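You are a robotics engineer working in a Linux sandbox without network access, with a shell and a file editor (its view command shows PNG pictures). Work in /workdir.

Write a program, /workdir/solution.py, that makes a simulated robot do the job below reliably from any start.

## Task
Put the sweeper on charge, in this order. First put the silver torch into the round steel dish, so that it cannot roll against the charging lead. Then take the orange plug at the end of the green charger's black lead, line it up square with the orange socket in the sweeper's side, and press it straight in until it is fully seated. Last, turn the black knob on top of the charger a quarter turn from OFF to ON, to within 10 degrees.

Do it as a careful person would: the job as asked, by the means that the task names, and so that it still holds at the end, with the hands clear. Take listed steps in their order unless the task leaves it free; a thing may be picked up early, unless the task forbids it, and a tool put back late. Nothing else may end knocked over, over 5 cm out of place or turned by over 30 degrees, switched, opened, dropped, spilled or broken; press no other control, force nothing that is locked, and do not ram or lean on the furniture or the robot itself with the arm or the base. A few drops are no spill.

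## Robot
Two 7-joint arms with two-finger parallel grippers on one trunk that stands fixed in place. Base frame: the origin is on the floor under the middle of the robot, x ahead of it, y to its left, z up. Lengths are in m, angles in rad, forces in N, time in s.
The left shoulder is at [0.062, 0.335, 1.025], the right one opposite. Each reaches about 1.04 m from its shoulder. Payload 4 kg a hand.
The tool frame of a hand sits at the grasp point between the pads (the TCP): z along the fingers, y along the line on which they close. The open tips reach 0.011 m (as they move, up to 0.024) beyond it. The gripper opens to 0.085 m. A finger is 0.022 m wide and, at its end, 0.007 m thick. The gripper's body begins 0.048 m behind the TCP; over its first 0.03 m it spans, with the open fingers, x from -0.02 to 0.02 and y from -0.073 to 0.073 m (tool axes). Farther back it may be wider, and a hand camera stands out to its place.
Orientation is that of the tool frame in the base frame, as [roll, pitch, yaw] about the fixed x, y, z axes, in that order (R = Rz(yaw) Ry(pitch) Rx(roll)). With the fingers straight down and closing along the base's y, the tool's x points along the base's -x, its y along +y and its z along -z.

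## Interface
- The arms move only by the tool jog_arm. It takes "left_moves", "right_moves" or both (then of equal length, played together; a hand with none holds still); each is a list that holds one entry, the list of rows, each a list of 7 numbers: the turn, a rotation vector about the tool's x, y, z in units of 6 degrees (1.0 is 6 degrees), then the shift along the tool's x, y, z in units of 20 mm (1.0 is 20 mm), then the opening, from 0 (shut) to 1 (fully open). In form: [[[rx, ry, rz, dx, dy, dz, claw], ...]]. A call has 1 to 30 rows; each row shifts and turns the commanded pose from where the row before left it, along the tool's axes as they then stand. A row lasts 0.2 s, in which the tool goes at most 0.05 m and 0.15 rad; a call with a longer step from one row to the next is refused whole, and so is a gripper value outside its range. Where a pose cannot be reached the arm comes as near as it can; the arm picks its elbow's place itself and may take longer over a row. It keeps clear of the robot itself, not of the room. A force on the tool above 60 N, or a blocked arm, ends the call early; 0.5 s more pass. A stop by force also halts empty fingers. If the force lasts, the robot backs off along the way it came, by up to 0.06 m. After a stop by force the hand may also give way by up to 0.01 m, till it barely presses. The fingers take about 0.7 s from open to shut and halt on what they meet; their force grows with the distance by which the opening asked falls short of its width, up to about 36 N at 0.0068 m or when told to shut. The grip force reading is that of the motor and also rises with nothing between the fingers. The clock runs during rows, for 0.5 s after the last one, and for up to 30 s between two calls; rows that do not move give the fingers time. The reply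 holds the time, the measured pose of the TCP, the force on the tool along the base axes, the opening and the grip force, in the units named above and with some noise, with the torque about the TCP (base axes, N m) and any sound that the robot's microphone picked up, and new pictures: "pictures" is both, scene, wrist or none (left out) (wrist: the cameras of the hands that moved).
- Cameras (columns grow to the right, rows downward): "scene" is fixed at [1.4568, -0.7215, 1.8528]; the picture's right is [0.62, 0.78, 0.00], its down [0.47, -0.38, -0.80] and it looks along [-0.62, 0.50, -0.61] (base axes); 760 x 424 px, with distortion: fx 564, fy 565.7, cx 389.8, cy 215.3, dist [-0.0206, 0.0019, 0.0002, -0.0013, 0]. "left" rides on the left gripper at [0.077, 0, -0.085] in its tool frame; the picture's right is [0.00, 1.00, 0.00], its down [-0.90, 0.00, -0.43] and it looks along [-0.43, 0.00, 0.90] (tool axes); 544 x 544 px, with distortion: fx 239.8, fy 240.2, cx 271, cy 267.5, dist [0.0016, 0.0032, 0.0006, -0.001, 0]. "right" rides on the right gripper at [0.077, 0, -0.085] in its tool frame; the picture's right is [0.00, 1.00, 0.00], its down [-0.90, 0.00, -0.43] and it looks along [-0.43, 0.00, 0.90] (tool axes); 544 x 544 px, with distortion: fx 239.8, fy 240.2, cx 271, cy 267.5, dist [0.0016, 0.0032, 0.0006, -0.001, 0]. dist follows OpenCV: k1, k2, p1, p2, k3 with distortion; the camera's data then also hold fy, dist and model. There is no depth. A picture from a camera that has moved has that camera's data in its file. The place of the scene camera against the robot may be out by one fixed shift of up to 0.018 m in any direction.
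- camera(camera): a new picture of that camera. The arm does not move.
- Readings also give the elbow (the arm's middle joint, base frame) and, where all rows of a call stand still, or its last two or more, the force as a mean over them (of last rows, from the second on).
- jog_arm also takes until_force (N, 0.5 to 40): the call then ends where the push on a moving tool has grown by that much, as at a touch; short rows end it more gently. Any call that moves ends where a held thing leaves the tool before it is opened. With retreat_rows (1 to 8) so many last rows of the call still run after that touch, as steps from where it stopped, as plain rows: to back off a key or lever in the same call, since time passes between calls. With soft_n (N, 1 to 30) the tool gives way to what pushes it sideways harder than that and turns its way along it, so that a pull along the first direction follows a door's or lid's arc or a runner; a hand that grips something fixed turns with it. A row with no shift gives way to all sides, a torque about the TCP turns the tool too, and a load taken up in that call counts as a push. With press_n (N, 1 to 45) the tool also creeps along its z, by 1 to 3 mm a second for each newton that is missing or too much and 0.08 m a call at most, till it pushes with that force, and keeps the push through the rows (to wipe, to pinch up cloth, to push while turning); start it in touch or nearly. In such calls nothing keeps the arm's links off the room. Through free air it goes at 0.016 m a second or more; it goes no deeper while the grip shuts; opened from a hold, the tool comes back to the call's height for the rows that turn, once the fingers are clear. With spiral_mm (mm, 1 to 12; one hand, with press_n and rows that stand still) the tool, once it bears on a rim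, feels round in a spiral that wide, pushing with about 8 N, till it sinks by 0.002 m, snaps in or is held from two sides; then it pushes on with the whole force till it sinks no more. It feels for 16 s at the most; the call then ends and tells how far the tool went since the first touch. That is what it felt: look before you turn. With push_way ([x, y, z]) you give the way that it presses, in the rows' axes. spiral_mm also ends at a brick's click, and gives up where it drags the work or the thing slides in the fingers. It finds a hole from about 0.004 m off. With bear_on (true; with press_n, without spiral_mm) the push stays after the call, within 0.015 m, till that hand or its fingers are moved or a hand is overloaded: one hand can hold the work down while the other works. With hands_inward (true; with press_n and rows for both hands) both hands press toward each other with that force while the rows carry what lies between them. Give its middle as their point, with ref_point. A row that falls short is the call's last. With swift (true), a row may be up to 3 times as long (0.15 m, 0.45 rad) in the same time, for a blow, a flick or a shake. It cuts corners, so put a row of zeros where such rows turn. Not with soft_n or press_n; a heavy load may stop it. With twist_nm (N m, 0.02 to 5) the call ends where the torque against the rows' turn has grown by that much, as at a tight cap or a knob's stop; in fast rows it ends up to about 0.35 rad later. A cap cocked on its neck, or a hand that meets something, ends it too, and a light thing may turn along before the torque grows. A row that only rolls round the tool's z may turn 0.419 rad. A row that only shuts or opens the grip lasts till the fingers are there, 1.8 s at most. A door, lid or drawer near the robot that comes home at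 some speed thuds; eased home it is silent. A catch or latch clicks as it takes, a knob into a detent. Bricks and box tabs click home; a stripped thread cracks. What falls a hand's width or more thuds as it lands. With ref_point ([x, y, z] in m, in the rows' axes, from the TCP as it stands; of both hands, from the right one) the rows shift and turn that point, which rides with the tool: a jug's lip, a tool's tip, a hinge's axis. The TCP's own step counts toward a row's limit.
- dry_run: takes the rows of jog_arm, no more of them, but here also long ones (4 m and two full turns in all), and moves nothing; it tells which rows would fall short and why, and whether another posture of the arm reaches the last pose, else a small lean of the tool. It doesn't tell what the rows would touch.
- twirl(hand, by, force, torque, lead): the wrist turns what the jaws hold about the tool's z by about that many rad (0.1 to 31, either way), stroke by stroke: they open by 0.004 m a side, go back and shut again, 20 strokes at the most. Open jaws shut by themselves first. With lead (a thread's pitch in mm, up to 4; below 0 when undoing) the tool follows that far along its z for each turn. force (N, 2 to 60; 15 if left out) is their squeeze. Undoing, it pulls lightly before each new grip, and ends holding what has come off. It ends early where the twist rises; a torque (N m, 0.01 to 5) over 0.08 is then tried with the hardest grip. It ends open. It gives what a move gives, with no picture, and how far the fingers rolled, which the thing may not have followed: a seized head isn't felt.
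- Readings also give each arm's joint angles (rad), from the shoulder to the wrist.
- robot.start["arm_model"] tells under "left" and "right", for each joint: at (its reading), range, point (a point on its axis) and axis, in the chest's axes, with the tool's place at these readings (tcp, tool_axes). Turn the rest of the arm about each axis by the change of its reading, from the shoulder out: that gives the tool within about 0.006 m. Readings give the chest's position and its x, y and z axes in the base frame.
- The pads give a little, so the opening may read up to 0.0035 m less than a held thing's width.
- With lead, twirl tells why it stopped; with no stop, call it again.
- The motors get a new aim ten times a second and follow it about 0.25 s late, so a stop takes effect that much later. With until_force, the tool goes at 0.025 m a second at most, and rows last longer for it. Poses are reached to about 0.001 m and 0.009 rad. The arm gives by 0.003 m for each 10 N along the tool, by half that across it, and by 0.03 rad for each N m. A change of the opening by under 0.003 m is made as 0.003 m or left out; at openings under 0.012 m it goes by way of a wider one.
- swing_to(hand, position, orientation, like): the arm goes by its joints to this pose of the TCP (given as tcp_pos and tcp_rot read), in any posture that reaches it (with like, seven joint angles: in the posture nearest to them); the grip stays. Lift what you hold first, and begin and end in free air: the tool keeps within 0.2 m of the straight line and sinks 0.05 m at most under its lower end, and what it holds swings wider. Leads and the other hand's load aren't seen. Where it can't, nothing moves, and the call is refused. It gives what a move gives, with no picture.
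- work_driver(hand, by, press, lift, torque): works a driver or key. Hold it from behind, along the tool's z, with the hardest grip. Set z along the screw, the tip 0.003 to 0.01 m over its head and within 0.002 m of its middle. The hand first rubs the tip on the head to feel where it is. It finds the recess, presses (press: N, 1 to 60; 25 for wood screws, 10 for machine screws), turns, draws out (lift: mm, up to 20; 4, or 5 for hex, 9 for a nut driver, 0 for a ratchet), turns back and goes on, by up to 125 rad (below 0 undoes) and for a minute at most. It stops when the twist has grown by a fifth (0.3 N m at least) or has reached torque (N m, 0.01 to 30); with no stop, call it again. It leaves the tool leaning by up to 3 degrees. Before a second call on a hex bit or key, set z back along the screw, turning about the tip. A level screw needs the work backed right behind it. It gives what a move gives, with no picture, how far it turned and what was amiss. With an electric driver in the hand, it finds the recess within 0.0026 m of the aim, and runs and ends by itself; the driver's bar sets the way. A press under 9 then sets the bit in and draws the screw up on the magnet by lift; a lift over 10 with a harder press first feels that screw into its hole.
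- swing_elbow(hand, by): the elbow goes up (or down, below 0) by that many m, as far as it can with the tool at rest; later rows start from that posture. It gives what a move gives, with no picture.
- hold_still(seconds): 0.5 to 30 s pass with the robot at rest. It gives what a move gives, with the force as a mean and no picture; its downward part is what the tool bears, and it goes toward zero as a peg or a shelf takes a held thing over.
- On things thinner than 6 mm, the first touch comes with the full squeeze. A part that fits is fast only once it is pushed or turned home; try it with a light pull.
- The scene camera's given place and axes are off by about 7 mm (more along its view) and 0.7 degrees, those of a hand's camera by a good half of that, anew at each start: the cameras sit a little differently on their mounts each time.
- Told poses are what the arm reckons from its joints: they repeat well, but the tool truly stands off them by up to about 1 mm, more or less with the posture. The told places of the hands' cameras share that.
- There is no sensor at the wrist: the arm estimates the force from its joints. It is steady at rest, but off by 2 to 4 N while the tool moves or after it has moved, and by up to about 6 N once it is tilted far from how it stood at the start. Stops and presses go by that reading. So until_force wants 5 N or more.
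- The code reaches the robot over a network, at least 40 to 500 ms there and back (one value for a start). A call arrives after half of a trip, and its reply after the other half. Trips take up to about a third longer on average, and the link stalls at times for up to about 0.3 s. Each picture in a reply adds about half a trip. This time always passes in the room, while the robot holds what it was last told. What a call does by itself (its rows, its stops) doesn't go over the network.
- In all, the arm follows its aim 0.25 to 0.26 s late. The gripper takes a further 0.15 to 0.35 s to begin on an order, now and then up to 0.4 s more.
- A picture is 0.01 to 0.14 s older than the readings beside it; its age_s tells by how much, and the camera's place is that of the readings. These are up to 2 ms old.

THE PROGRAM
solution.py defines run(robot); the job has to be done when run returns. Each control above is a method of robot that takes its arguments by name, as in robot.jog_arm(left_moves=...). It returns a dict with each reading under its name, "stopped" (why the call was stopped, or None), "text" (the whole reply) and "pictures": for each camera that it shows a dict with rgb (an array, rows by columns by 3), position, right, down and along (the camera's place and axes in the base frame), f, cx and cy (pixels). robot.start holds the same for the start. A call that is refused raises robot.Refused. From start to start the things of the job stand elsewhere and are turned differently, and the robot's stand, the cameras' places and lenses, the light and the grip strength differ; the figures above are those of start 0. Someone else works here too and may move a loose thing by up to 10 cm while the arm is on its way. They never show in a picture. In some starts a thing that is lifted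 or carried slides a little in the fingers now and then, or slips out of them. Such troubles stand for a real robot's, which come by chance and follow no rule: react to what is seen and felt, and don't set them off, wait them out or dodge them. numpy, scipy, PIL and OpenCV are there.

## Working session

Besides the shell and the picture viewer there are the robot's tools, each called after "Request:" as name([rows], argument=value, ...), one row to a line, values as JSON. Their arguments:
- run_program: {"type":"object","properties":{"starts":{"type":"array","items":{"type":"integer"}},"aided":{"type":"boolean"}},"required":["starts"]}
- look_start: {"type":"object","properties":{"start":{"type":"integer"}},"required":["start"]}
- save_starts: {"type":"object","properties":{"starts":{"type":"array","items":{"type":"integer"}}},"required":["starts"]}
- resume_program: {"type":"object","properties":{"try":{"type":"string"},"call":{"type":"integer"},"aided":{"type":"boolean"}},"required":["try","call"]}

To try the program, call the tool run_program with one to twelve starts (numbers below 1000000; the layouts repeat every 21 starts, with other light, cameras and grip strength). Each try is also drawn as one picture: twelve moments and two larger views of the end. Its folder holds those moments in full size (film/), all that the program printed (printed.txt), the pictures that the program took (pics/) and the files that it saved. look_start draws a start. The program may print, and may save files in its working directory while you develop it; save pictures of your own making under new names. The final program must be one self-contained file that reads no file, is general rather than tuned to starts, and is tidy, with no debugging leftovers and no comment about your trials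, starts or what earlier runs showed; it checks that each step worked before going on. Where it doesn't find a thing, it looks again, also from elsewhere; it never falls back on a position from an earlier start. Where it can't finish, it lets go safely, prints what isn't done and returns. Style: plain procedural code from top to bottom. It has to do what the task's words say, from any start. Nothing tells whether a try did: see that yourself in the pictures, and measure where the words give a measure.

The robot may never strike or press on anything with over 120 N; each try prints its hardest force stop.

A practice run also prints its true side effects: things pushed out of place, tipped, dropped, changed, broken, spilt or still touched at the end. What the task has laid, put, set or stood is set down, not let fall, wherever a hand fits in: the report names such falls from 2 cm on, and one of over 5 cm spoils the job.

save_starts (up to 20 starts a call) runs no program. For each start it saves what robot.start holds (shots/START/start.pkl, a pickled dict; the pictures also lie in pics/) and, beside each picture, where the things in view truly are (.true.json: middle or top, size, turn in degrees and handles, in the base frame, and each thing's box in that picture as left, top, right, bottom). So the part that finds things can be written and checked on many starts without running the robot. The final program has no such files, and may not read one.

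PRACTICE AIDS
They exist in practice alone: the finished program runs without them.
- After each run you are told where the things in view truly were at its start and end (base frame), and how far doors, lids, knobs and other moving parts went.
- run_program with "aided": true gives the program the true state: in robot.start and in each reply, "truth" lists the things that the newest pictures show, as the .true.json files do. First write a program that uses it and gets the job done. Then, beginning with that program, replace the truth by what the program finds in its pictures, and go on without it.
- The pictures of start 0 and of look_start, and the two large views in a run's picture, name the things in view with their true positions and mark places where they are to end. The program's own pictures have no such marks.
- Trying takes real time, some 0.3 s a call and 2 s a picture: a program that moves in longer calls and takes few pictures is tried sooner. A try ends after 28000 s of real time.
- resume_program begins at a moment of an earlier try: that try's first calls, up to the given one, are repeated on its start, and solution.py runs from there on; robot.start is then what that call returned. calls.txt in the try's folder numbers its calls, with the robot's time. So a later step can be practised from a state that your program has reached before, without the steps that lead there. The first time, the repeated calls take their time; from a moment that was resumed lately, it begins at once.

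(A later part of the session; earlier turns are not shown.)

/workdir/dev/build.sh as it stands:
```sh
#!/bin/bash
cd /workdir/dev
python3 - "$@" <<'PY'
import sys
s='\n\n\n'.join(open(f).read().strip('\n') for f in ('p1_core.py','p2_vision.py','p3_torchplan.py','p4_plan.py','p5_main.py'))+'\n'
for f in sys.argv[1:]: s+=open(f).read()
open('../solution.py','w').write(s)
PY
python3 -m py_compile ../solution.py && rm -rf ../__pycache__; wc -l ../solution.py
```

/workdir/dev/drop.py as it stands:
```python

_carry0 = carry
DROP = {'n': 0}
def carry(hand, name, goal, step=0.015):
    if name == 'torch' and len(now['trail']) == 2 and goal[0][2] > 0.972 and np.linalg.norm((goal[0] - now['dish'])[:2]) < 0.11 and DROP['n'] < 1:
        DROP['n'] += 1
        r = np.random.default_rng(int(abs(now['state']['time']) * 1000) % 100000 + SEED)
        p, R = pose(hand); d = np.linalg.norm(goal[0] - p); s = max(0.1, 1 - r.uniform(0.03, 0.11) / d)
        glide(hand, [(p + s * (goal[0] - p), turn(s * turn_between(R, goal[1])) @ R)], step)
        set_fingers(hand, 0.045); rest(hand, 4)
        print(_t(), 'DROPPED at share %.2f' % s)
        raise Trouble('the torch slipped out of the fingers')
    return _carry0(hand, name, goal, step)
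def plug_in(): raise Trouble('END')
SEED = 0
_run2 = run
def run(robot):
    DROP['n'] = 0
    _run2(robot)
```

```bash
cd /workdir/dev && cat p2_vision.py
```

```text
# ---------------------------------------------------------------- pictures

def ramp(x, low, high):
    return np.clip((x - low) / (high - low), 0, 1)


def eye_of(view):
    return view["position"] + view["axes"] @ now["mount"][view["camera"]]


def project(view, points):
    local = (points - eye_of(view)) @ view["axes"]
    x, y = np.moveaxis(np.clip(local[..., :2] / np.maximum(local[..., 2:], 1e-3), -2.5, 2.5), -1, 0)
    (k1, k2, p1, p2, k3), r2 = view["dist"], x * x + y * y
    bend = 1 + r2 * (k1 + r2 * (k2 + r2 * k3))
    bent = [x * bend + 2 * p1 * x * y + p2 * (r2 + 2 * x * x), y * bend + 2 * p2 * x * y + p1 * (r2 + 2 * y * y)]
    return np.stack(bent, -1) * view["focal"] + view["centre"]


def values_at(image, pixels):
    return ndimage.map_coordinates(image, [pixels[..., 1], pixels[..., 0]], order=1)


def corners(xs, ys, zs):
    return np.column_stack(combinations(xs, ys, zs))


def unhidden(view):
    """1 where a picture shows the room, 0 where the robot stands in the way."""
    clear = np.ones(view["light"].shape, np.float32)
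    for hand in HANDS:
        place, rot = pose(hand)
        middles, radii = link_balls(chain(hand, joints(hand))[2])
        middles, width = middles[0], opening(hand)
        if hand != view["camera"]:
            balls = hand_balls(width)
            middles, radii = np.vstack([middles, place + balls[:, :3] @ rot.T]), np.append(radii, balls[:, 3])
        for middle, radius in zip(middles, radii):
            depth = (middle - eye_of(view)) @ view["axes"][:, 2]
            if depth > 2 * radius:
                x, y = project(view, middle)
                cv2.circle(clear, (int(x), int(y)), int(0.85 * view["focal"][0] * radius / depth), 0, -1)
        tip, half = finger_reach(width), width / 2
        parts = [corners([-0.022, 0.012], [-0.075, 0.075], [-0.075, -0.048])]
        for side in (-1, 1):
            pad = corners([-0.012, 0.012], side * (half + np.array([0, 0.009])), [tip, tip - 0.04])
            joint = corners([-0.018, 0.018], side * (half + np.array([0, 0.026])), [tip - 0.036])
            parts += [pad, np.vstack([joint, corners([-0.02, 0.02], [side * 0.01, side * 0.07], [-0.06])])]
        for part in parts:
            if ((place + part @ rot.T - eye_of(view)) @ view["axes"][:, 2]).min() > 0.01:
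                cv2.fillConvexPoly(clear, cv2.convexHull(project(view, place + part @ rot.T).astype(np.int32)), 0)
    return clear


def as_view(camera, picture):
    """A picture with its camera's data and, for each pixel, how much it looks like each material."""
    rgb = cv2.GaussianBlur(np.asarray(picture["rgb"], np.float32), (0, 0), 0.7)
    red, green, blue = np.moveaxis(rgb + 2, -1, 0)
    view = {"camera": camera, "position": np.array(picture["position"], float), "light": red,
            "axes": tool_axes(picture["along"], picture["right"]), "dist": picture.get("dist", np.zeros(5)),
            "focal": np.array([picture["f"], picture.get("fy", picture["f"])]),
            "centre": np.array([picture["cx"], picture["cy"]]), "colours": np.array([red, green, blue]), "shade": -green,
            "redness": 250 * (red - green) / (red + 30), "coolness": 250 * (blue - red) / (red + 30)}
    if camera in HANDS and opening(camera) > 0.0845:
        check_mount(view)
    warm, yellow = np.log(red / green), np.log(green / blue)
    clear, lit = unhidden(view), ramp(green, 25, 45)
    woody = (warm > 0.1) & (warm < 0.42) & (yellow > 0.18) & (yellow < 0.65) & (red > 90)
    wood_tone = np.median((warm + yellow)[woody]) if woody.mean() > 0.02 else 0.55
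    tone = warm + yellow - wood_tone
    grey = ramp(-tone, 0.14, 0.34) * ramp(tone, -0.95, -0.75) * ramp(warm, -0.22, -0.12)
    orange = ramp(warm, 0.38, 0.52) * ramp(yellow, 0.4, 0.6) * ramp(red, 35, 60)
    green_paint = ramp(-warm, 0.04, 0.16) * ramp(-np.abs(yellow), -0.35, -0.2) * lit
    view.update(clear=clear, orange=orange * clear, green=green_paint * clear, dark=(1 - ramp(green, 35, 65)) * clear,
                white=ramp(red, 100, 150) * ramp(-np.abs(warm) - np.abs(yellow), -0.35, -0.2) * clear,
                steel=grey * lit * clear, silver=(2 * grey - 1) * ramp(green, 45, 75) * clear,
                wood=ramp(-np.abs(tone), -0.3, -0.18) * ramp(red, 45, 70) * clear)
    return view


def snap(camera):
    return as_view(camera, now["robot"].camera(camera=camera)["pictures"][camera])


# ---------------------------------------------------------------- finding things by their pattern

def pattern_of(name, along, across):
    """What a thing looks like from above: (material, where, weight), in the thing's own frame."""
    ring = np.hypot(along, across)
    if name == "charger":
        top = (np.abs(along + 0.045) < 0.085) & (np.abs(across - 0.025) < 0.075)
        label = (np.abs(along + 0.085) < 0.035) & (np.abs(across - 0.025) < 0.065)
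        return [("green", top & ~label & (ring > 0.02), 0.5), ("white", label, 0.4), ("green", label, -0.4),
                ("dark", ring < 0.016, 0.1)]
    if name == "dish":
        return [("steel", ring < DISH_RADIUS - 0.002, 1), ("steel", np.abs(ring - DISH_RADIUS - 0.012) < 0.01, -1)]
    if name == "socket":
        return [("orange", ring < 0.018, 1), ("orange", np.abs(ring - 0.048) < 0.012, -2), ("wood", ring < 0.05, -1)]
    outline = PLUG if name == "plug" else TORCH
    out = np.maximum(np.abs(across) - np.interp(along, *outline.T), np.abs(along) - outline[-1, 0])
    if name == "plug":
        return [("orange", out < 0, 0.9), ("orange", (out > 0.003) & (out < 0.02), -1),
                ("dark", np.hypot(along + 0.058, 1.5 * across) < 0.012, 0.2)]
    return [("silver", out < -0.003, 0.5), ("silver", (out > 0) & (out < 0.016), -0.5)]


def search(name, view, centre, reach, height, allowed=None):
    """Lay a thing's pattern over the picture in all places and turns: best score, place and bearing."""
    grain, span = {"charger": (0.006, 30), "dish": (0.004, 24)}.get(name, (0.003, 35))
    steps = grain * np.arange(-int(reach / grain) - span, int(reach / grain) + span + 1)
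    places = np.stack(np.broadcast_arrays(centre[0] + steps[:, None], centre[1] + steps, height), -1)
    pixels = project(view, places)
    barred = np.linalg.norm((places - centre)[..., :2], axis=-1) > reach
    if allowed:
        barred |= ~allowed(places)
    offsets = grain * np.arange(-span, span + 1)
    layers = {layer: values_at(view[layer], pixels) for layer, _, _ in pattern_of(name, offsets, offsets)}
    best = -np.inf, centre, 0.0
    for angle in np.radians(np.arange(0, 360, 360 if name in ("dish", "socket") else 7.5)):
        along = np.cos(angle) * offsets[:, None] + np.sin(angle) * offsets
        across = np.cos(angle) * offsets - np.sin(angle) * offsets[:, None]
        kernels = dict.fromkeys(layers, 0)
        for layer, where, weight in pattern_of(name, along, across):
            kernels[layer] = kernels[layer] + np.float32(weight * where / where.sum())
        score = sum(cv2.filter2D(layers[layer], -1, kernels[layer]) for layer in layers) - 9 * barred
        at = np.unravel_index(score.argmax(), score.shape)
        if score[at] > best[0]:
            best = score[at], places[at], angle
    return best


# ---------------------------------------------------------------- measuring things by their edges

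def solid(outline):
    """The visible border of a round solid along x: points on it and their direction, clockwise in the picture."""
    def border(to_pixels):
        hulls, points, ways = [], [], []
        for piece in zip(outline, outline[1:]):
            rims = np.vstack([hoop(*rim) for rim in piece])
            pixels = to_pixels(rims).astype(np.float32)
            order = cv2.convexHull(pixels, returnPoints=False)[:, 0]
            hulls.append((rims[order], pixels[order]))
        for k, (rim, _) in enumerate(hulls):
            on, way = along_lines(rim, np.roll(rim, -1, 0), to_pixels)
            pixels, outward = with_outward(on, way, to_pixels)
            outer = [all(cv2.pointPolygonTest(other, tuple(map(float, pixel)), True) < (-0.25 if j < k else 0)
                         for j, (_, other) in enumerate(hulls) if j != k) for pixel in pixels + 0.2 * outward]
            points.append(on[outer])
            ways.append(way[outer])
        return np.vstack(points), np.vstack(ways)

    return border


def hoop(spot, radius, start=0.0, end=2 * np.pi):
    """A circle round the x axis, or a part of it; angles count from z toward y."""
    angles = np.linspace(start, end, 73)
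    return np.column_stack([np.full(73, spot), radius * np.sin(angles), radius * np.cos(angles)])


def with_outward(points, ways, to_pixels):
    """The pixels of points on a border, and the directions in the picture that lead out over it."""
    pixels = to_pixels(points)
    return pixels, unit(to_pixels(points + 1e-4 * ways) - pixels)[:, ::-1] * [1, -1]


def joined(*borders):
    return lambda to_pixels: tuple(np.vstack(parts) for parts in zip(*(border(to_pixels) for border in borders)))


def along_lines(starts, ends, to_pixels):
    """Points along straight lines, two pixels apart, and the lines' directions."""
    lengths = np.append(0, np.cumsum(np.linalg.norm(to_pixels(ends) - to_pixels(starts), axis=1)))
    at = np.interp(np.arange(1, lengths[-1], max(2, lengths[-1] / 600)), lengths, np.arange(len(lengths)))
    line = np.minimum(at.astype(int), len(starts) - 1)
    return starts[line] + (at - line)[:, None] * (ends - starts)[line], unit(ends - starts)[line]


def lines(*paths):
    """A border made of fixed paths, each clockwise round the thing as the camera sees it."""
    starts, ends = (np.vstack([np.array(path, float)[part] for path in paths]) for part in (np.s_[:-1], np.s_[1:]))
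    return lambda to_pixels: along_lines(starts, ends, to_pixels)


def rectangle(x0, x1, y0, y1):
    return [(x0, y0, 0), (x0, y1, 0), (x1, y1, 0), (x1, y0, 0), (x0, y0, 0)]


def circle(radius):
    return radius * level(np.linspace(0, -2 * np.pi, 73))


def edges_near(view, layer, pixels, outward, window):
    """How far out from each pixel the layer falls off (or the colour changes) most steeply, and how steeply."""
    steps = np.arange(-window - 1.5, window + 1.6, 0.5)
    sideways = outward[:, None, None, ::-1] * [1, -1] * np.array([-1, 0, 1])[:, None, None]
    across = pixels[:, None, None] + sideways + steps[:, None] * outward[:, None, None]
    profiles = np.array([values_at(image, across).mean(1) for image in view[layer].reshape(-1, *view["light"].shape)])
    fall = profiles[..., :-4] - profiles[..., 4:]
    fall = fall[0] if len(fall) == 1 else np.linalg.norm(fall, axis=0)
    peak = 1 + (fall * np.exp(-0.5 * (steps[2:-2] / window) ** 2))[:, 1:-1].argmax(1)
    before, top, after = (fall[np.arange(len(fall)), peak + k] for k in (-1, 0, 1))
    nudge = 0.25 * (after - before) / np.maximum(2 * top - before - after, 1e-6)
    inside = (pixels > window + 2).all(1) & (pixels < np.array(view["light"].shape[::-1]) - window - 3).all(1)
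    return steps[2:-2][peak] + np.clip(nudge, -0.5, 0.5), np.where(inside & (np.abs(nudge) < 0.6), np.maximum(top, 0), 0)


def fit_edges(views, layer, border, place, rot, doubt, contrast, windows=(9, 6, 4, 2.5, 2), masked=True):
    """Shift and turn a shape until its border lies on the edges in the pictures.

    `doubt` tells how far the guess may be off: three shifts and three turns in the shape's own axes.
    Gives the pose and the share of the border that was seen in its place.
    """
    change, doubt = np.zeros(6), np.array(doubt) + 1e-7

    def pixels_of(view, points, change):
        return project(view, place + (change[:3] + points @ turn(change[3:]).T) @ rot.T)

    for window in windows:
        slopes, misses, trust = [], [], []
        for view in views:
            points, ways = border(lambda p: pixels_of(view, p, change))
            pixels, outward = with_outward(points, ways, lambda p: pixels_of(view, p, change))
            miss, strength = edges_near(view, layer, pixels, outward, window)
            shown = values_at(view["clear"], pixels + 3 * outward) > 0.5 if masked else miss < np.inf
            slope = [np.sum((pixels_of(view, points, change + step) - pixels) * outward, 1) for step in 1e-5 * np.eye(6)]
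            slopes.append(np.transpose(slope)[shown] * 1e5 * doubt)
            misses.append(miss[shown])
            trust.append(ramp(strength[shown], 0.3 * contrast, contrast))
        slopes, misses, trust = np.vstack(slopes), np.hstack(misses), np.hstack(trust)
        if trust.sum() < 12:
            return place, rot, 0.0
        step, left = np.zeros(6), misses
        for scale in window * np.array([1, 0.6, 0.4, 0.3, 0.2, 0.2]):
            weighted = slopes.T * (0.25 * trust / (1 + (left / scale) ** 2) ** 2)
            step = np.linalg.solve(weighted @ slopes + np.eye(6), weighted @ misses - change / doubt)
            left = misses - slopes @ step
        change = change + step * doubt
    return place + rot @ change[:3], rot @ turn(change[3:]), np.mean(trust * (np.abs(left) < 1))


def finger_borders():
    """The open fingers' borders as the hand's camera sees them, in the tool frame."""
    right = np.array([[(-0.011, 0.0426, -0.02), (-0.011, 0.0426, 0.002)], [(-0.005, 0.0426, 0.011), (0.005, 0.0426, 0.011)],
                      [(0.0092, 0.0435, 0.0097), (0.0092, 0.049, 0.0097)]])
    return lines(*right, *(right[:, ::-1] * [1, -1, 1]))


def check_mount(view):
    """A camera sits a little off its told place; its own open fingers show by how much."""
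    hand = view["camera"]
    now["backlit"][hand] = np.maximum(now["backlit"].get(hand, 0), view["light"])
    plain = dict(view, fingers=-np.minimum(now["backlit"][hand], 130))
    place, rot = pose(hand)
    on, ways = finger_borders()(lambda p: project(view, place + p @ rot.T))
    on, ways = place + on[::2] @ rot.T, ways[::2] @ rot.T
    _, outward = with_outward(on, ways, lambda p: project(view, p))
    steps = np.arange(-0.012, 0.0121, 0.0012)
    shifts = (corners(steps, steps, 2 * steps[5:-5]) + now["mount"][hand]) @ view["axes"].T
    pixels = project(view, on + shifts[:, None])
    fall = values_at(plain["fingers"], pixels - 2.5 * outward) - values_at(plain["fingers"], pixels + 2.5 * outward)
    guess = place + shifts[np.minimum(fall, 60).sum(1).argmax()]
    seen, _, share = fit_edges([plain], "fingers", finger_borders(), guess, rot, [0.003] * 3 + [0] * 3, 25,
                               (4, 3, 2, 2), masked=False)
    if share > now["mount_share"].get(hand, 0.72):
        now["mount"][hand], now["mount_share"][hand] = now["mount"][hand] - (seen - place) @ view["axes"], share


def frame_of(axis, side=None):
    """Axes of a long thing: x along it, y to its side (level unless given)."""
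    side = np.cross(UP, axis) if side is None else side
    return tool_axes(np.cross(axis, side), axis)


def fit_torch(view, middle, rot, doubt):
    """Shift and turn the torch's shape onto the picture; `doubt` frees three of the six ways to move.

    The torch is a mirror: it is silver where it shows the ceiling and brown where it shows the bench.
    Hidden parts count as a middling match.
    """
    spot, angle = combinations(np.arange(-0.081, 0.082, 0.006), np.linspace(0, 2 * np.pi, 24, endpoint=False))
    radius = np.interp(spot, *TORCH.T)
    out = np.column_stack([(radius - np.interp(spot + 0.001, *TORCH.T)) / 0.001, np.cos(angle), np.sin(angle)])
    skin, normal = np.column_stack([spot, radius[:, None] * out[:, 1:]]), unit(out)
    steps = np.linspace(-1, 1, 9)
    moves = np.zeros((len(steps) ** 3, 6))
    moves[:, np.flatnonzero(doubt)] = corners(steps, steps, steps)
    for scale in (1, 0.4, 0.12):
        eye = (eye_of(view) - middle) @ rot
        to_eye = unit(eye - skin)
        facing = np.sum(to_eye * normal, 1)
        bright = (facing > 0.05) & ((2 * facing[:, None] * normal - to_eye) @ rot[2] > 0)
        border, ways = (x[::4] for x in solid(TORCH)(lambda p: project(view, middle + p @ rot.T)))
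        outward = unit(np.cross(ways, border - eye))
        points = np.vstack([skin[bright], border + 0.002 * outward, border + 0.008 * outward])
        weights = np.append(unit(facing[bright] * radius[bright]) ** 2, np.full(2 * len(border), -0.5 / len(border))) / 2
        tries = scale * moves * doubt
        moved = middle + (tries[:, None, :3] + points @ np.swapaxes(turn(tries[:, 3:]), 1, 2)) @ rot.T
        pixels = project(view, moved)
        scores = values_at(view["silver"], pixels) @ weights - 0.002 * scale * np.abs(moves).sum(1)
        hidden = (1 - values_at(view["clear"], pixels)) @ np.abs(weights)
        best = np.argmax(scores + 0.6 * hidden)
        middle, rot = middle + rot @ tries[best, :3], rot @ turn(tries[best, 3:])
    return scores[best] + 0.6 * hidden[best], hidden[best], middle, rot


# ---------------------------------------------------------------- seeing the things of the job

def on_bench(points):
    along, across, _ = np.moveaxis((points - now["knob"]) @ turn(UP * now["angle"]), -1, 0)
    return (along > -0.14) & (along < 0.6) & (across > np.where(along < 0.07, 0.12, -0.05)) & (across < 1.0)


def see_charger(view, centre, reach):
    """Score, foot of the knob, and the direction from the label toward the knob's side."""
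    score, knob, angle = search("charger", view, centre, reach, CHARGER_TOP_Z)
    label = lines(rectangle(-0.1195, -0.0495, -0.04, 0.09))
    knob, rot, share = fit_edges([view], "light", label, knob, turn(UP * angle), [0.01, 0.01, 0, 0, 0, 0.1], 25)
    return score - 0.2 * (share < 0.3), knob, rot[:, 0]


def see_rim(view, guess):
    """The middle of the dish's rim, and the share of it that was seen."""
    middle, _, share = fit_edges([view], "coolness", lines(circle(DISH_RADIUS)), guess, np.eye(3),
                                 [0.007, 0.007, 0, 0, 0, 0], 25, (9, 6, 4, 3))
    return middle, share


def see_dish(view, centre, reach):
    """Score and middle of the dish's rim."""
    score, middle, _ = search("dish", view, centre, reach, DISH_RIM_Z, on_bench)
    middle, share = see_rim(view, middle)
    return score + 0.4 * (share - 0.6), middle, UP


def without_dish(view):
    """The picture with the dish blanked out, since it is of the torch's colour."""
    shown = np.ones_like(view["clear"])
    cv2.fillConvexPoly(shown, cv2.convexHull(project(view, now["dish"] + circle(DISH_RADIUS + 0.003)).astype(np.int32)), 0)
    return dict(view, clear=view["clear"] * shown, silver=view["silver"] * shown)


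def rests_on_rim():
    """Middles and axes of the torch in all the ways in which it can come to rest against the dish's rim."""
    x, y = combinations(np.arange(-0.14, 0.141, 0.008), np.arange(-0.06, 0.061, 0.006))
    spot, side = combinations(np.linspace(TORCH[0, 0], TORCH[-1, 0], 50), [-0.7, 0, 0.7])
    radius = np.interp(spot, *TORCH.T)
    ground = np.interp(np.hypot(x[:, None] + spot, y[:, None] + side * radius), [0.062, 0.07, DISH_RADIUS, 0.076],
                       [DISH_FLOOR_Z, DISH_RIM_Z, DISH_RIM_Z, BENCH_Z])
    slopes = np.arange(-0.5, 0.51, 0.02)
    heights = ((ground + radius * np.sqrt(1 - side ** 2))[:, None] - slopes[:, None] * spot).max(-1)
    lowest = (heights + 0.01 * slopes).argmin(1)
    on_rim = ground.max(1) > DISH_RIM_Z - 0.005
    middles = np.column_stack([x, y, heights[np.arange(len(x)), lowest] - DISH_RIM_Z])[on_rim]
    axes = unit(level(0.0) + slopes[lowest][on_rim, None] * UP)
    turns = np.swapaxes(turn(np.radians(np.arange(0, 360, 5.0))[:, None] * UP), 1, 2)
    return now["dish"] + (middles @ turns).reshape(-1, 3), (axes @ turns).reshape(-1, 3)


def colour_step(view, pixels, way):
    """How much the colour changes from one side of each pixel to the other."""
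    limit = np.array(view["light"].shape[::-1]) - 1
    one, other = (np.clip(pixels + k * way, 0, limit).round().astype(int) for k in (2.5, -2.5))
    return np.linalg.norm(view["colours"][:, one[..., 1], one[..., 0]] - view["colours"][:, other[..., 1], other[..., 0]], axis=0)


def outline_scores(view, middles, axes):
    """For many poses of the torch, how well edges in the picture run along its sides and ends."""
    spots = np.arange(-0.078, 0.08, 0.012)[:, None]
    aside = unit(np.cross(axes, middles - eye_of(view)))[:, None]
    sides = [middles[:, None] + way * (spots * axes[:, None] + np.interp(way * spots, *TORCH.T) * aside) for way in (1, -1)]
    path = project(view, np.hstack(sides))
    ahead = np.roll(path, -1, 1) - path
    across, along = (colour_step(view, path + ahead / 2, way) for way in (unit(ahead)[..., ::-1] * [1, -1], unit(ahead)))
    return ramp(across - 1.5 * along, 0, 30).sum(1)


def see_torch_on_rim(view):
    """The share of its border that was seen, and the middle and axis, of a torch in or against the dish."""
    middles, axes = rests_on_rim()
    spots = np.arange(-0.075, 0.08, 0.01)[:, None]
    line = middles[:, None] + spots * axes[:, None]
    shine = np.maximum(without_dish(view)["silver"], -0.4)
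    score = values_at(shine, project(view, line)).sum(1) + outline_scores(view, middles, axes)
    some, guesses = np.argsort(-score)[:3000], [now["torch"]] if "torch" in now else []
    while len(some) and len(guesses) < 25:
        guesses.append((middles[some[0]], axes[some[0]]))
        some = some[np.linalg.norm(line[some] - line[some[0]], axis=-1).max(1) > 0.01]
    best = 0, *guesses[0]
    for middle, axis in guesses:
        middle, rot, share = fit_edges([view], "colours", solid(TORCH), middle, frame_of(axis),
                                       [0.01, 0.008, 0.002, 0, 0.04, 0.1], 25, (6, 4, 3, 2))
        spine = middle + spots * rot[:, 0]
        on_wood = np.maximum(-values_at(shine, project(view, spine + 0.005 * UP)), 0).sum()
        share = share * min(1, values_at(view["clear"], project(view, spine)).mean() / 0.7) - 0.15 * on_wood
        if np.linalg.norm((spine - now["dish"])[:, :2], axis=1).min() > DISH_RADIUS + 0.01:
            continue
        if share > best[0]:
            best = share, middle, rot[:, 0]
        if share > 0.75:
            break
    return best


def see_torch(view, centre, reach):
    """Score, middle and axis (toward the head) of the torch, be it on the bench or in the dish."""
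    def beside_dish(points):
        return on_bench(points) & (np.linalg.norm((points - now["dish"])[..., :2], axis=-1) > DISH_RADIUS + 0.005)

    bench = without_dish(view)
    _, place, angle = search("torch", bench, centre, reach, BENCH_Z + 0.027, beside_dish)
    guesses = [torch_on_bench(*place[:2], angle + half) for half in (0, np.pi)]
    if "torch" in now:
        guesses.append(torch_on_bench(*now["torch"][0][:2], bearing(now["torch"][1])))
    fits = [fit_torch(bench, middle, frame_of(axis), [0.024, 0.012, 0, 0, 0, 0.2]) for middle, axis in guesses]
    score, hidden, middle, rot = max(fits, key=lambda fit: fit[0])
    score -= 0.25 * hidden
    if not beside_dish(middle + np.linspace(-0.07, 0.07, 9)[:, None] * rot[:, 0]).all():
        score = 0
    if score < 0.75 and np.linalg.norm(eye_of(view) - now["dish"]) < 0.45:
        share, *on_rim = see_torch_on_rim(view)
        if share > 0.45:
            return 0.3 + share, *on_rim
    return score, *torch_on_bench(*middle[:2], bearing(rot[:, 0]))


def see_plug(view, centre, reach):
    """Score, middle and axis (toward the nose) of the plug where it lies on the bench."""
    score, place, angle = search("plug", view, centre, reach, BENCH_Z + 0.018, on_bench)
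    middle, rot, share = fit_edges([view], "redness", solid(PLUG), place, turn(UP * angle),
                                   [0.01, 0.01, 0.0005, 0, 0.01, 0.2], 25)
    return score - 0.3 * (share < 0.3), middle, rot[:, 0]


def see_socket(view, centre, reach):
    """Score and middle of the socket's rim, beside the bench."""
    score, place, _ = search("socket", view, centre, reach, SOCKET_RIM_Z - 0.016, lambda points: ~on_bench(points))
    rim, _, share = fit_edges([view], "redness", solid(SOCKET), place + 0.016 * UP, frame_of(UP, level(0.0)),
                              [0.003, 0.02, 0.02, 0, 0, 0], 20)
    return score - 0.3 * (share < 0.3), rim, UP


def measure_socket(views):
    """The middle of the socket's rim from close by, and the share of its edges that was seen."""
    rot = tool_axes((now["socket"] - eye_of(views[-1])) * [1, 1, 0], UP)
    mouth = lines(hoop(*SOCKET[-1], 0.75 * np.pi, 1.25 * np.pi), hoop(*BORE, -0.6 * np.pi, 0.6 * np.pi))
    doubt = [0.004, 0.008, 0.008, 0, 0, 0]
    rim, _, _ = fit_edges(views, "redness", solid(SOCKET), now["socket"], rot, doubt, 20, (14, 9, 6, 4))
    rim, _, share = fit_edges(views, "colours", joined(solid(SOCKET), mouth), rim, rot, doubt, 20, (3, 2.5, 2, 2))
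    return rim, share


def cover(view, outline, middle, rot):
    """Mark a round solid as standing in the way in a picture."""
    points = np.vstack([hoop(1.02 * spot, radius + 0.001) for spot, radius in outline])
    cv2.fillConvexPoly(view["clear"], cv2.convexHull(project(view, middle + points @ rot.T).astype(np.int32)), 0)


def see_held_plug(view, held):
    """The plug's middle and axis in the tool frame. It can slide and pivot between the pads."""
    place, rot = pose(view["camera"])
    doubt, best = [0.008, 0.002, 0.005, 0, 0.25, 0.02], (None, None, 0)
    with_shoulder = joined(solid(PLUG), lines(hoop(*PLUG[3], 0.68 * np.pi, 1.32 * np.pi)))
    for slide, pivot in zip(*combinations([0, -0.01, 0.01, -0.02, 0.02], [0, 0.3, -0.3])):
        swing = rot @ turn([0, pivot, 0])
        guess = place + swing @ (held[0] + slide * held[1]), frame_of(swing @ held[1], rot[:, 1])
        middle, frame, _ = fit_edges([view], "redness", solid(PLUG), *guess, doubt, 25, (9, 6, 4, 3))
        fit = fit_edges([view], "colours", with_shoulder, middle, frame, doubt, 15, (3, 2.5, 2, 2))
        best = max(best, fit, key=lambda fit: fit[2])
        if best[2] > 0.75:
            break
    middle, frame, share = best
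    if share < 0.5:
        raise Trouble("the plug was not seen between the fingers")
    cover(view, PLUG, middle, frame)
    return (middle - place) @ rot, frame[:, 0] @ rot


def see_plug_in_socket(view):
    """How deep the plug stands in the socket, by a picture from the side; 0 if it does not stand there."""
    upright = tool_axes((now["socket"] - eye_of(view)) * [1, 1, 0], -UP)
    seat = now["socket"] + (PLUG[-1, 0] - SEAT_DEPTH) * UP
    around = dict(view, clear=view["clear"].copy())
    cover(around, PLUG[:4] * [1.2, 1], seat, upright)
    rim, _, share = fit_edges([around], "colours", solid(SOCKET), now["socket"], upright * [-1, -1, 1],
                              [0.002, 0.002, 0.001, 0, 0, 0], 20, (3, 2, 2))
    seat += rim - now["socket"]
    cover(view, SOCKET, rim, upright * [-1, -1, 1])
    doubt = [0.008, 0.002, 0.001, 0, 0.02, 0.05]
    middle, rot, _ = fit_edges([view], "redness", solid(PLUG[:4]), seat, upright, doubt, 25, (9, 6, 4, 3))
    middle, rot, seen = fit_edges([view], "colours", solid(PLUG[:4]), middle, rot, np.multiply(doubt, 0.3), 25, (2.5, 2))
    return (rim - middle)[2] + PLUG[-1, 0] if min(share, seen) > 0.4 else 0.0


def see_pointer(view):
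    """Measure where the knob is, and give the bearing of its white pointer."""
    score, knob, ahead = see_charger(view, now["knob"], 0.04)
    knob, _, share = fit_edges([view], "shade", solid(KNOB_FOOT), knob, frame_of(UP, ahead), [0, 0.002, 0.002, 0, 0, 0],
                               15, (6, 4, 2.5, 2))
    top, angles = knob + (KNOB_TOP_Z - CHARGER_TOP_Z) * UP, np.radians(np.arange(0, 360, 3.0))
    rays = top + np.arange(0.007, 0.0161, 0.001)[:, None, None] * level(angles)
    on, left, right = (values_at(view["light"], project(view, rays + side * level(angles + np.pi / 2)))
                       for side in (0, 0.003, -0.003))
    rough = turn(UP * angles[(on - np.maximum(left, right)).mean(0).argmax()])
    _, rot, mark = fit_edges([view], "light", lines(rectangle(0.0055, 0.0175, -0.0013, 0.0013)), top, rough,
                             [0.002, 0.0003, 0, 0, 0, 0.2], 20, (3, 2, 2))
    if score < 0.5 or share < 0.25 or mark < 0.5:
        raise Trouble("the knob was not seen well")
    note_charger(knob, bearing(ahead))
    return bearing(rot[:, 0])
```

```bash
cd /workdir/dev && cat p3_torchplan.py p4_plan.py log.py
```

```text
# ---------------------------------------------------------------- planning for the torch

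def grip_pose(middle, axis, spot, lean, bite, flip, roll):
    """The tool's pose on a rod: `spot` along its axis, leaning toward its front, rolled round it.

    The pads reach `bite` past the axis; `flip` tells toward which end the camera stands.
    """
    spot, lean, bite, flip, roll = (np.asarray(x, float)[..., None] for x in (spot, lean, bite, flip, roll))
    side = unit(np.cross(UP, axis))
    above = np.cos(roll) * np.cross(axis, side) + np.sin(roll) * side
    height = 0.0232 * np.cos(lean) + 0.011 * np.abs(np.sin(lean)) - bite
    rot = tool_axes(np.sin(lean) * axis - np.cos(lean) * above, flip * (np.cos(lean) * axis + np.sin(lean) * above))
    return middle + spot * axis + height * above, rot


def drawn_in(hand, place, rot):
    """The pose, shifted on the level toward the shoulder where the arm would be too straight."""
    out = place - WRIST_TO_TCP * rot[..., 2] - now["arms"][hand]["point"][1]
    room = np.sqrt(np.maximum(0.718 ** 2 - out[..., 2:] ** 2, 0.01))
    return place - unit(out * [1, 1, 0]) * np.maximum(np.linalg.norm(out[..., :2], axis=-1, keepdims=True) - room, 0), rot


def torch_on_bench(x, y, angle):
    """Middle and axis (toward the head) of a torch that lies on the bench."""
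    x, y, angle = np.broadcast_arrays(x, y, angle)
    return np.stack([x, y, np.full(x.shape, BENCH_Z + 0.019)], -1), unit(level(angle) + 0.06 * UP)


def torch_in_dish(angle):
    """The torch is longer than the dish: its head lies on the floor, its tail on the rim."""
    slope, ahead = 0.185, level(angle)
    axis = np.cos(slope) * ahead - np.sin(slope) * UP
    edge = now["dish"] + 0.05 * ahead + (DISH_FLOOR_Z - DISH_RIM_Z) * UP
    return edge + TORCH[-1, 1] * (np.sin(slope) * ahead + np.cos(slope) * UP) - TORCH[-1, 0] * axis, axis


def torch_aloft(middle, axis, lean, clear):
    """The torch above a goal, all of it over the height `clear`, sloping as suits the hand's reach."""
    axis = np.where(np.asarray(lean)[..., None] > 0, level(bearing(axis)), axis)
    height = clear + TORCH[-1, 1] + TORCH[-1, 0] * np.maximum(-axis[..., 2:], 0)
    return middle * [1, 1, 0] + height * UP, axis


def torch_grips():
    """Ways to hold the torch (spot, lean, bite, flip) in which neither end meets the palm, and their worth."""
    leans = np.radians([-48, -40, -30, -15, 0, 15, 30, 40, 48, 53, 58])
    grips = np.column_stack(combinations([-0.05, -0.03, -0.012, 0.006], leans, [0.0105, 0.0065], [-1, 1]))
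    spot, lean, bite, flip = grips.T
    fits = ((np.abs(lean) < 0.85) | (spot < -0.04)) & (flip * lean > -0.3)
    worth = -6 * np.abs(spot - 0.01) - 0.25 * np.abs(lean) - 80 * (0.0105 - bite)
    return grips[fits], worth[fits]


def rate_grips(hand, middles, axes, grips, rolls, things, clear=None):
    """For each pose of the torch and each grip: the best rating over the rolls, and that roll."""
    i, j, roll = combinations(np.arange(len(middles)), np.arange(len(grips)), rolls)
    ease = ease_of_pose(hand, *grip_pose(middles[i], axes[i], *grips[j].T, roll), 0.046, things)
    if clear:
        above = grip_pose(*torch_aloft(middles[i], axes[i], grips[j, 1], clear), *grips[j].T, roll)
        ease = np.minimum(ease, ease_of_pose(hand, *above, 0.03, things))
    rating = np.where(ease > 0, ease - 0.5 * np.abs(roll), -9).reshape(len(middles), len(grips), len(rolls))
    return rating.max(2), np.array(rolls)[rating.argmax(2)]


def pick_legs(hand, place, rot, width):
    """From the look at a thing down to the grip."""
    return [(*drawn_in(hand, place - 0.09 * rot[..., 2] + 0.035 * UP, rot), width),
            (*drawn_in(hand, place - 0.03 * rot[..., 2] + 0.015 * UP, rot), width), (place, rot, width)]


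def take_legs(hand, torch, grip, skew, roll, into_dish):
    """Down to the torch and up with it. One that lies a little askew is turned square as the fingers shut."""
    axis = turn(np.multiply.outer(skew, UP)) @ torch[1]
    place, rot = grip_pose(torch[0] + grip[0][..., None] * (torch[1] - axis), axis, *grip, roll)
    return pick_legs(hand, place, rot, 0.046) + [(*drawn_in(hand, place + (0.056 if into_dish else 0.02) * UP, rot), 0.03)]


def lay_legs(hand, grip, goal, roll, into_dish):
    """With the torch in hand: over to the goal, down, and away with open fingers."""
    end, rot = grip_pose(*goal, *grip, roll)
    if into_dish:
        over = grip_pose(*torch_aloft(*goal, grip[1], DISH_RIM_Z + 0.012), *grip, roll)
    else:
        over = drawn_in(hand, end + 0.02 * UP, rot)
    return [(*over, 0.03), (end + 0.006 * UP, rot, 0.03), (end, rot, 0.044),
            (*drawn_in(hand, end - 0.07 * rot[..., 2] + 0.02 * UP, rot), 0.044)]


def rate_laying(hand, goals, grips, things, into_dish):
    if into_dish:
        return rate_grips(hand, *goals, grips, [0, -0.3, 0.3, -0.55, 0.55, -0.8, 0.8], things, DISH_RIM_Z + 0.012)
    return rate_grips(hand, *goals, grips, [0, -0.15, 0.15, -0.3, 0.3], things)


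def plan_carry(hand, torch, goals, goal_worth, into_dish):
    """The best way for one hand to take the torch and lay it in one of the goal poses."""
    things = obstacles(hand, without=("torch",))
    grips, worth = torch_grips()
    skews = np.array([0, -0.15, 0.15, -0.3, 0.3])
    axes = turn(skews[:, None] * UP) @ torch[1]
    take, take_roll = np.empty((2, len(skews), len(grips)))
    for spot in np.unique(grips[:, 0]):
        at = grips[:, 0] == spot
        middles = torch[0] + spot * (torch[1] - axes)
        take[:, at], take_roll[:, at] = rate_laying(hand, (middles, axes), grips[at], things, False)
    take -= 2 * np.abs(skews)[:, None]
    usable = np.flatnonzero(take.max(0) > -5)
    if not len(usable):
        return None
    skew, grips, worth = take.argmax(0)[usable], grips[usable], worth[usable]
    take, take_roll = take[skew, usable], take_roll[skew, usable]
    lay, lay_roll = rate_laying(hand, goals, grips, things, into_dish)
    extra = worth + (goal_worth - 0.1 * np.abs(wrapped(bearing(goals[1]) - bearing(torch[1]))))[:, None]
    rating = np.minimum(take, lay) + 0.3 * (take + lay) + extra
    i, j = np.unravel_index(np.argsort(-(rating + rng.uniform(0, 0.2, rating.shape)), None)[:40], rating.shape)
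    i, j = i[np.minimum(take[j], lay[i, j]) > -5], j[np.minimum(take[j], lay[i, j]) > -5]
    if not len(i):
        return None
    legs = take_legs(hand, torch, grips[j].T, skews[skew[j]], take_roll[j], into_dish)
    legs += lay_legs(hand, grips[j].T, (goals[0][i], goals[1][i]), lay_roll[i, j], into_dish)
    extra = extra[i, j] - 0.5 * (np.abs(take_roll[j]) + np.abs(lay_roll[i, j])) - 2 * np.abs(skews[skew[j]])
    plan = best_course(hand, legs, extra, things)
    if plan:
        i, j = i[plan["index"]], j[plan["index"]]
        plan.update(grip=grips[j], skew=skews[skew[j]], roll=take_roll[j], lay_roll=lay_roll[i, j],
                    goal=(goals[0][i], goals[1][i]), into_dish=into_dish)
    return plan


def best_of(plans):
    return max((plan for plan in plans if plan), key=lambda plan: plan["score"], default=None)


def dish_goals():
    return torch_in_dish(np.radians(np.arange(0, 360, 10)))


def plan_into_dish(torch):
    return best_of(plan_carry(hand, torch, dish_goals(), 0, True) for hand in HANDS)


def plan_turn_on_bench(torch, is_bare):
    """Lay the torch down on bare bench so that a hand can then bring it into the dish."""
    shifts = np.arange(-0.12, 0.121, 0.03)
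    dx, dy, angle = combinations(shifts, shifts, np.radians(np.arange(0, 360, 15)))
    middles, axes = torch_on_bench(torch[0][0] + dx, torch[0][1] + dy, angle)
    spots = np.linspace(-0.07, 0.07, 6)[:, None]
    free = is_bare(middles[:, None] + spots * axes[:, None]).all(1)
    for share in (1, 0.66, 0.33):
        axis = level(bearing(torch[1]) + share * wrapped(angle - bearing(torch[1])))
        line = (torch[0] + share * (middles - torch[0]))[:, None] + spots * axis[:, None]
        free &= np.linalg.norm((line - now["dish"])[..., :2], axis=-1).min(1) > DISH_RADIUS + 0.02 + 0.025 * share
        free &= gaps(line + 0.03 * UP, 0.025, now["room"]["bench"][1:] + now["room"]["charger"]).min(1) > 0.02 * share
    middles, axes = middles[free], axes[free]
    if not len(middles):
        return None
    grips, worth = torch_grips()
    goal_worth = np.full(len(middles), -9.0)
    for hand in HANDS:
        things, shoulder = obstacles(hand, without=("torch",)), now["arms"][hand]["point"][1]
        lay = rate_laying(hand, dish_goals(), grips, things, True)[0].max(0)
        good = lay > -5
        if good.any():
            take = rate_grips(hand, middles, axes, grips[good], [0], things)[0]
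            ready = (np.minimum(take, lay[good]) + worth[good]).max(1)
            askew = np.abs(wrapped(bearing(axes) - bearing(middles - shoulder)))
            goal_worth = np.maximum(goal_worth, np.where(ready > -1, 2 * ready, -2 - askew))
    goal_worth -= 2 * np.linalg.norm(middles - torch[0], axis=1)
    return best_of(plan_carry(hand, torch, (middles, axes), goal_worth, False) for hand in HANDS)


# ---------------------------------------------------------------- planning for the plug and the knob

def plug_in_tool(lean):
    """Where the plug's middle and axis lie in the tool frame when it is held with this lean."""
    place, rot = grip_pose(np.zeros(3), level(0.0), -0.015, lean, 0.0135, 1, 0)
    return np.einsum("...ji,...j->...i", rot, -place), rot[..., 0, :]


def over_socket(held, heading, gap):
    """The tool's pose that holds the plug nose down, `gap` over the socket, the fingers along `heading`."""
    middle, axis = held
    rot = tool_axes(-UP, level(heading)) @ np.swapaxes(tool_axes(axis, UP), -1, -2)
    return now["socket"] + (gap + PLUG[-1, 0]) * UP - np.einsum("...ij,...j->...i", rot, middle), rot


def plug_carry_legs(place, rot, held, heading):
    """From the grip up, round and over the socket.

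    The hand has to turn over. The plug's tail passes on the bench's side, or the lead would wind round the wrist.
    """
    hover, goal = over_socket(held, heading, 0.04)
    short = turn_between(rot, goal)
    long = short - 2 * np.pi * unit(short)
    tails = [-np.einsum("...ij,...j->...i", turn(twist / 2) @ rot, held[1]) @ level(now["angle"]) for twist in (short, long)]
    twist = np.where((tails[1] - tails[0] > np.pi - np.linalg.norm(short, axis=-1))[..., None], long, short)
    lifted = place + 0.05 * UP
    edge = lifted + 0.45 * (hover - lifted) * [1, 1, 0] - 0.03 * level(now["angle"] + np.pi / 2) + 0.01 * UP
    return [(lifted, rot, 0.036), ((lifted + edge) / 2, turn(twist / 2) @ rot, 0.036), (edge, goal, 0.036), (hover, goal, 0.036)]


def over_lead(heading):
    """The shift that lifts the empty hand from beside the socket so high that no swing can catch the lead."""
    return 0.11 * UP - 0.05 * level(heading)


def plan_plug():
    """Take the plug with the hand leaning toward its nose, so that it can stay clear of the sweeper's side."""
    lean, off_square = combinations(np.radians([36, 42, 48]), np.radians([-30, -15, 0, 15, 30, 45, 50, 55]))
    heading = now["angle"] + np.pi / 2 + off_square
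    place, rot = grip_pose(*now["plug"], -0.015, lean, 0.0135, 1, 0 * lean)
    held = plug_in_tool(lean)
    seat, goal = over_socket(held, heading, -SEAT_DEPTH)
    back = seat - 0.09 * goal[:, :, 2]
    inserting = plug_carry_legs(place, rot, held, heading)
    inserting += [(spot, goal, 0.052) for spot in (seat, back, back + over_lead(heading))]
    worth = -0.5 * np.abs(off_square) - 0.5 * np.abs(lean - np.radians(42))
    plan = best_of(best_course(hand, pick_legs(hand, place, rot, 0.06) + inserting, worth,
                               obstacles(hand, without=("plug", "socket")), 32) for hand in HANDS)
    if plan:
        plan.update(lean=lean[plan["index"]], heading=heading[plan["index"]])
    return plan


def knob_pose(pointer, height):
    """Fingers down across the knob's ridge, their tips at this height over the charger's top."""
    rot = tool_axes(-UP, level(pointer))
    place = now["knob"] * [1, 1, 0] + (CHARGER_TOP_Z + height + finger_reach(0.009)) * UP
    return np.broadcast_to(place, rot.shape[:-1]), rot


def knob_legs(pointer, goal, flip):
    return [(*knob_pose(pointer + flip, 0.06), 0.085), (*knob_pose(pointer + flip, 0.009), 0.03),
            (*knob_pose(goal + flip, 0.009), 0.03), (*knob_pose(goal + flip, 0.06), 0.085)]


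def plan_knob(pointer, goal):
    """Turn the knob's pointer from one bearing to another, with the hand either way round."""
    flip = np.array([0, np.pi])
    legs = knob_legs(pointer, goal, flip)
    plan = best_of(best_course(hand, legs, np.zeros(2), obstacles(hand, without=("knob",)), 30) for hand in HANDS)
    if plan:
        plan["flip"] = flip[plan["index"]]
    return plan


import pickle, functools, traceback
np.set_printoptions(precision=4, suppress=True, linewidth=200)
TR = {}; CNT = [0]
import builtins, sys
def print(*a, **k):
    with open('log.txt', 'a') as f: builtins.print(*a, file=f)
    if a and isinstance(a[0], str) and a[0][:1].isupper() and not a[0].startswith('TROUBLE'): builtins.print(*a)
NAMES = {'torch': 'torch', 'dish': 'steel parts dish', 'plug': 'orange charge plug', 'socket': 'orange charge socket', 'charger': 'charger switch'}
def _t(): return '%6.1f' % now['state']['time']
def _tr(n):
    t = TR.get(NAMES[n])
    return t and {k: t[k] for k in ('centre', 'yaw', 'tilt', 'foot_top_z', 'now', '_n') if k in t}
def snap(camera):
    r = now['robot'].camera(camera=camera); CNT[0] += 1
    for t in r.get('truth') or []: TR[t['name']] = dict(t, _n=CNT[0])
    import sys
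    tag = sys._getframe(1).f_code.co_name
    keep = {k: v for k, v in now.items() if k not in ('robot', 'backlit')}
    keep['state'] = {k: v for k, v in now['state'].items() if k != 'pictures'}
    p = dict(r['pictures'][camera]); cv2.imwrite('s%02d.png' % CNT[0], np.asarray(p.pop('rgb'))[:, :, ::-1])
    pickle.dump(dict(now=keep, camera=camera, picture=p, truth=r.get('truth'), tag=tag), open('s%02d.pkl' % CNT[0], 'wb'))
    v = as_view(camera, r['pictures'][camera])
    print(_t(), 'snap', CNT[0], camera, tag, *([('mount', now['mount'][camera], round(float(now['mount_share'].get(camera, 0)), 2))] if tag in ('look_at',) else []))
    if tag in ('lay_torch',): print('      TRUE torch', _tr('torch'), 'tcp', pose(camera)[0])
    return v
def _wrap(name, show):
    f = globals()[name]
    @functools.wraps(f)
    def g(*a, **k):
        try: r = f(*a, **k)
        except Trouble as e: print(_t(), name, 'TROUBLE', e); raise
        try: show(r, *a, **k)
        except Exception: traceback.print_exc()
        return r
    globals()[name] = g
def _see(n):
    def show(r, view, *a):
        t = _tr(n); e = ''
        if t:
            c = np.array(t['centre'])
            if n == 'socket': c = c - 0.013 * level(np.radians(t['yaw'] + 90)); c[2] = 0.871
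            e = 'err %s' % np.round((r[1] - c) * 1000, 1)
            if n in ('torch', 'plug'): e += ' yaw %.1f tilt %s' % (np.degrees(wrapped(bearing(r[2]) - np.radians(t['yaw'] + 90 * (n == 'plug')))), t['tilt'])
            if t.get('_n', 0) != CNT[0]: e += ' (old)'
        print('       see', n, view['camera'], '%.2f' % r[0], r[1], '%.0f' % np.degrees(bearing(r[2])), e)
    _wrap('see_' + n, show)
for n in NAMES: _see(n)
def _plan(r, *a):
    print(_t(), 'plan', r and {k: (np.round(v, 2).tolist() if isinstance(v, (float, np.ndarray)) else v) for k, v in r.items() if k not in ('poses', 'index', 'goal')})
for n in ('plan_into_dish', 'plan_turn_on_bench', 'plan_plug', 'plan_knob'): _wrap(n, _plan)
def _true_nose():
    t = _tr('plug'); k = _tr('socket')
    if not t or not k: return None
    y, a = np.radians(t['yaw']), np.radians(t['tilt'])
    return np.array(t['centre']), t['tilt'], t['yaw']
def _held(r, view, held):
    p, R = pose(view['camera']); t = _tr('plug')
    print('       held', r[0], 'lean %.1f' % np.degrees(np.arcsin(r[1][2])), 'y %.3f' % r[1][1], 'tilt %.1f' % np.degrees(np.arccos(-(R @ r[1])[2])), t and ('true tilt', t['tilt'], 'err', np.round(1000 * (p + R @ r[0] - t['centre']), 1)))
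_wrap('see_held_plug', _held)
def _sock(r, views):
    t = _tr('socket'); e = ''
    if t:
        c = np.array(t['centre']) - 0.013 * level(np.radians(t['yaw'] + 90)); c[2] = 0.871; e = np.round(1000 * (r[0] - c), 1)
    print('       socket', r[0], '%.2f' % r[1], 'err', e)
_wrap('measure_socket', _sock)
_wrap('see_plug_in_socket', lambda r, v: print('       seated %.4f' % r, _tr('plug')))
_wrap('see_pointer', lambda r, *a: print('       pointer %.1f' % np.degrees(wrapped(now['angle'] + np.pi - r)), now['knob'], np.degrees(now['angle']), _tr('charger')))
def _jog(r, hand, rows, **o):
    st = now['state']; snd = [l for l in st['text'].split('\n') if l.startswith('heard')]
    if r or snd or o: print(_t(), '  jog', hand, len(rows), o, pose(hand)[0], 'F', force(hand), 'w', st[hand + '_width'], str(r)[:110], snd)
_wrap('jog', _jog)
_wrap('see_rim', lambda r, v, g: print('       rim', r, 'clear %.2f' % values_at(v['clear'], project(v, g + circle(DISH_RADIUS))).mean()) if opening(v['camera'] if v['camera'] in HANDS else 'left') < 0.05 else 0)
_wrap('take', lambda r, name, hand, *a: print(_t(), 'took', name, opening(hand), pose(hand)[0]))
for n in ('enter_socket', 'press_home'): _wrap(n, lambda r, hand, held, *a, n=n: print(_t(), n, r, 'nose', np.round(1000 * nose_offset(hand, held), 1), force(hand)))
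for n in ('stow_torch', 'plug_in', 'switch_on'): _wrap(n, lambda r, n=n: print(_t(), 'DONE', n, _tr('torch') if n == 'stow_torch' else ''))
def _sw(r, hand, start, goal):
    if np.abs(joints(hand) - goal).max() > 0.1: print(_t(), '  swing', r, hand, np.round(joints(hand), 2), np.round(goal, 2))
_wrap('swing', _sw)
_run = run
def run(robot):
    TR.clear(); CNT[0] = 0
    for t in robot.start.get('truth') or []: TR[t['name']] = dict(t, _n=0)
    _run(robot)
```

```bash
cd /workdir/dev && ./build.sh log.py drop.py && ls ../runs | tail -10
```

```text
1733 ../solution.py
017_start31
017_start39
018_start10
018_start13
018_start15
018_start17
018_start2
018_start20
018_start6
018_start8
```

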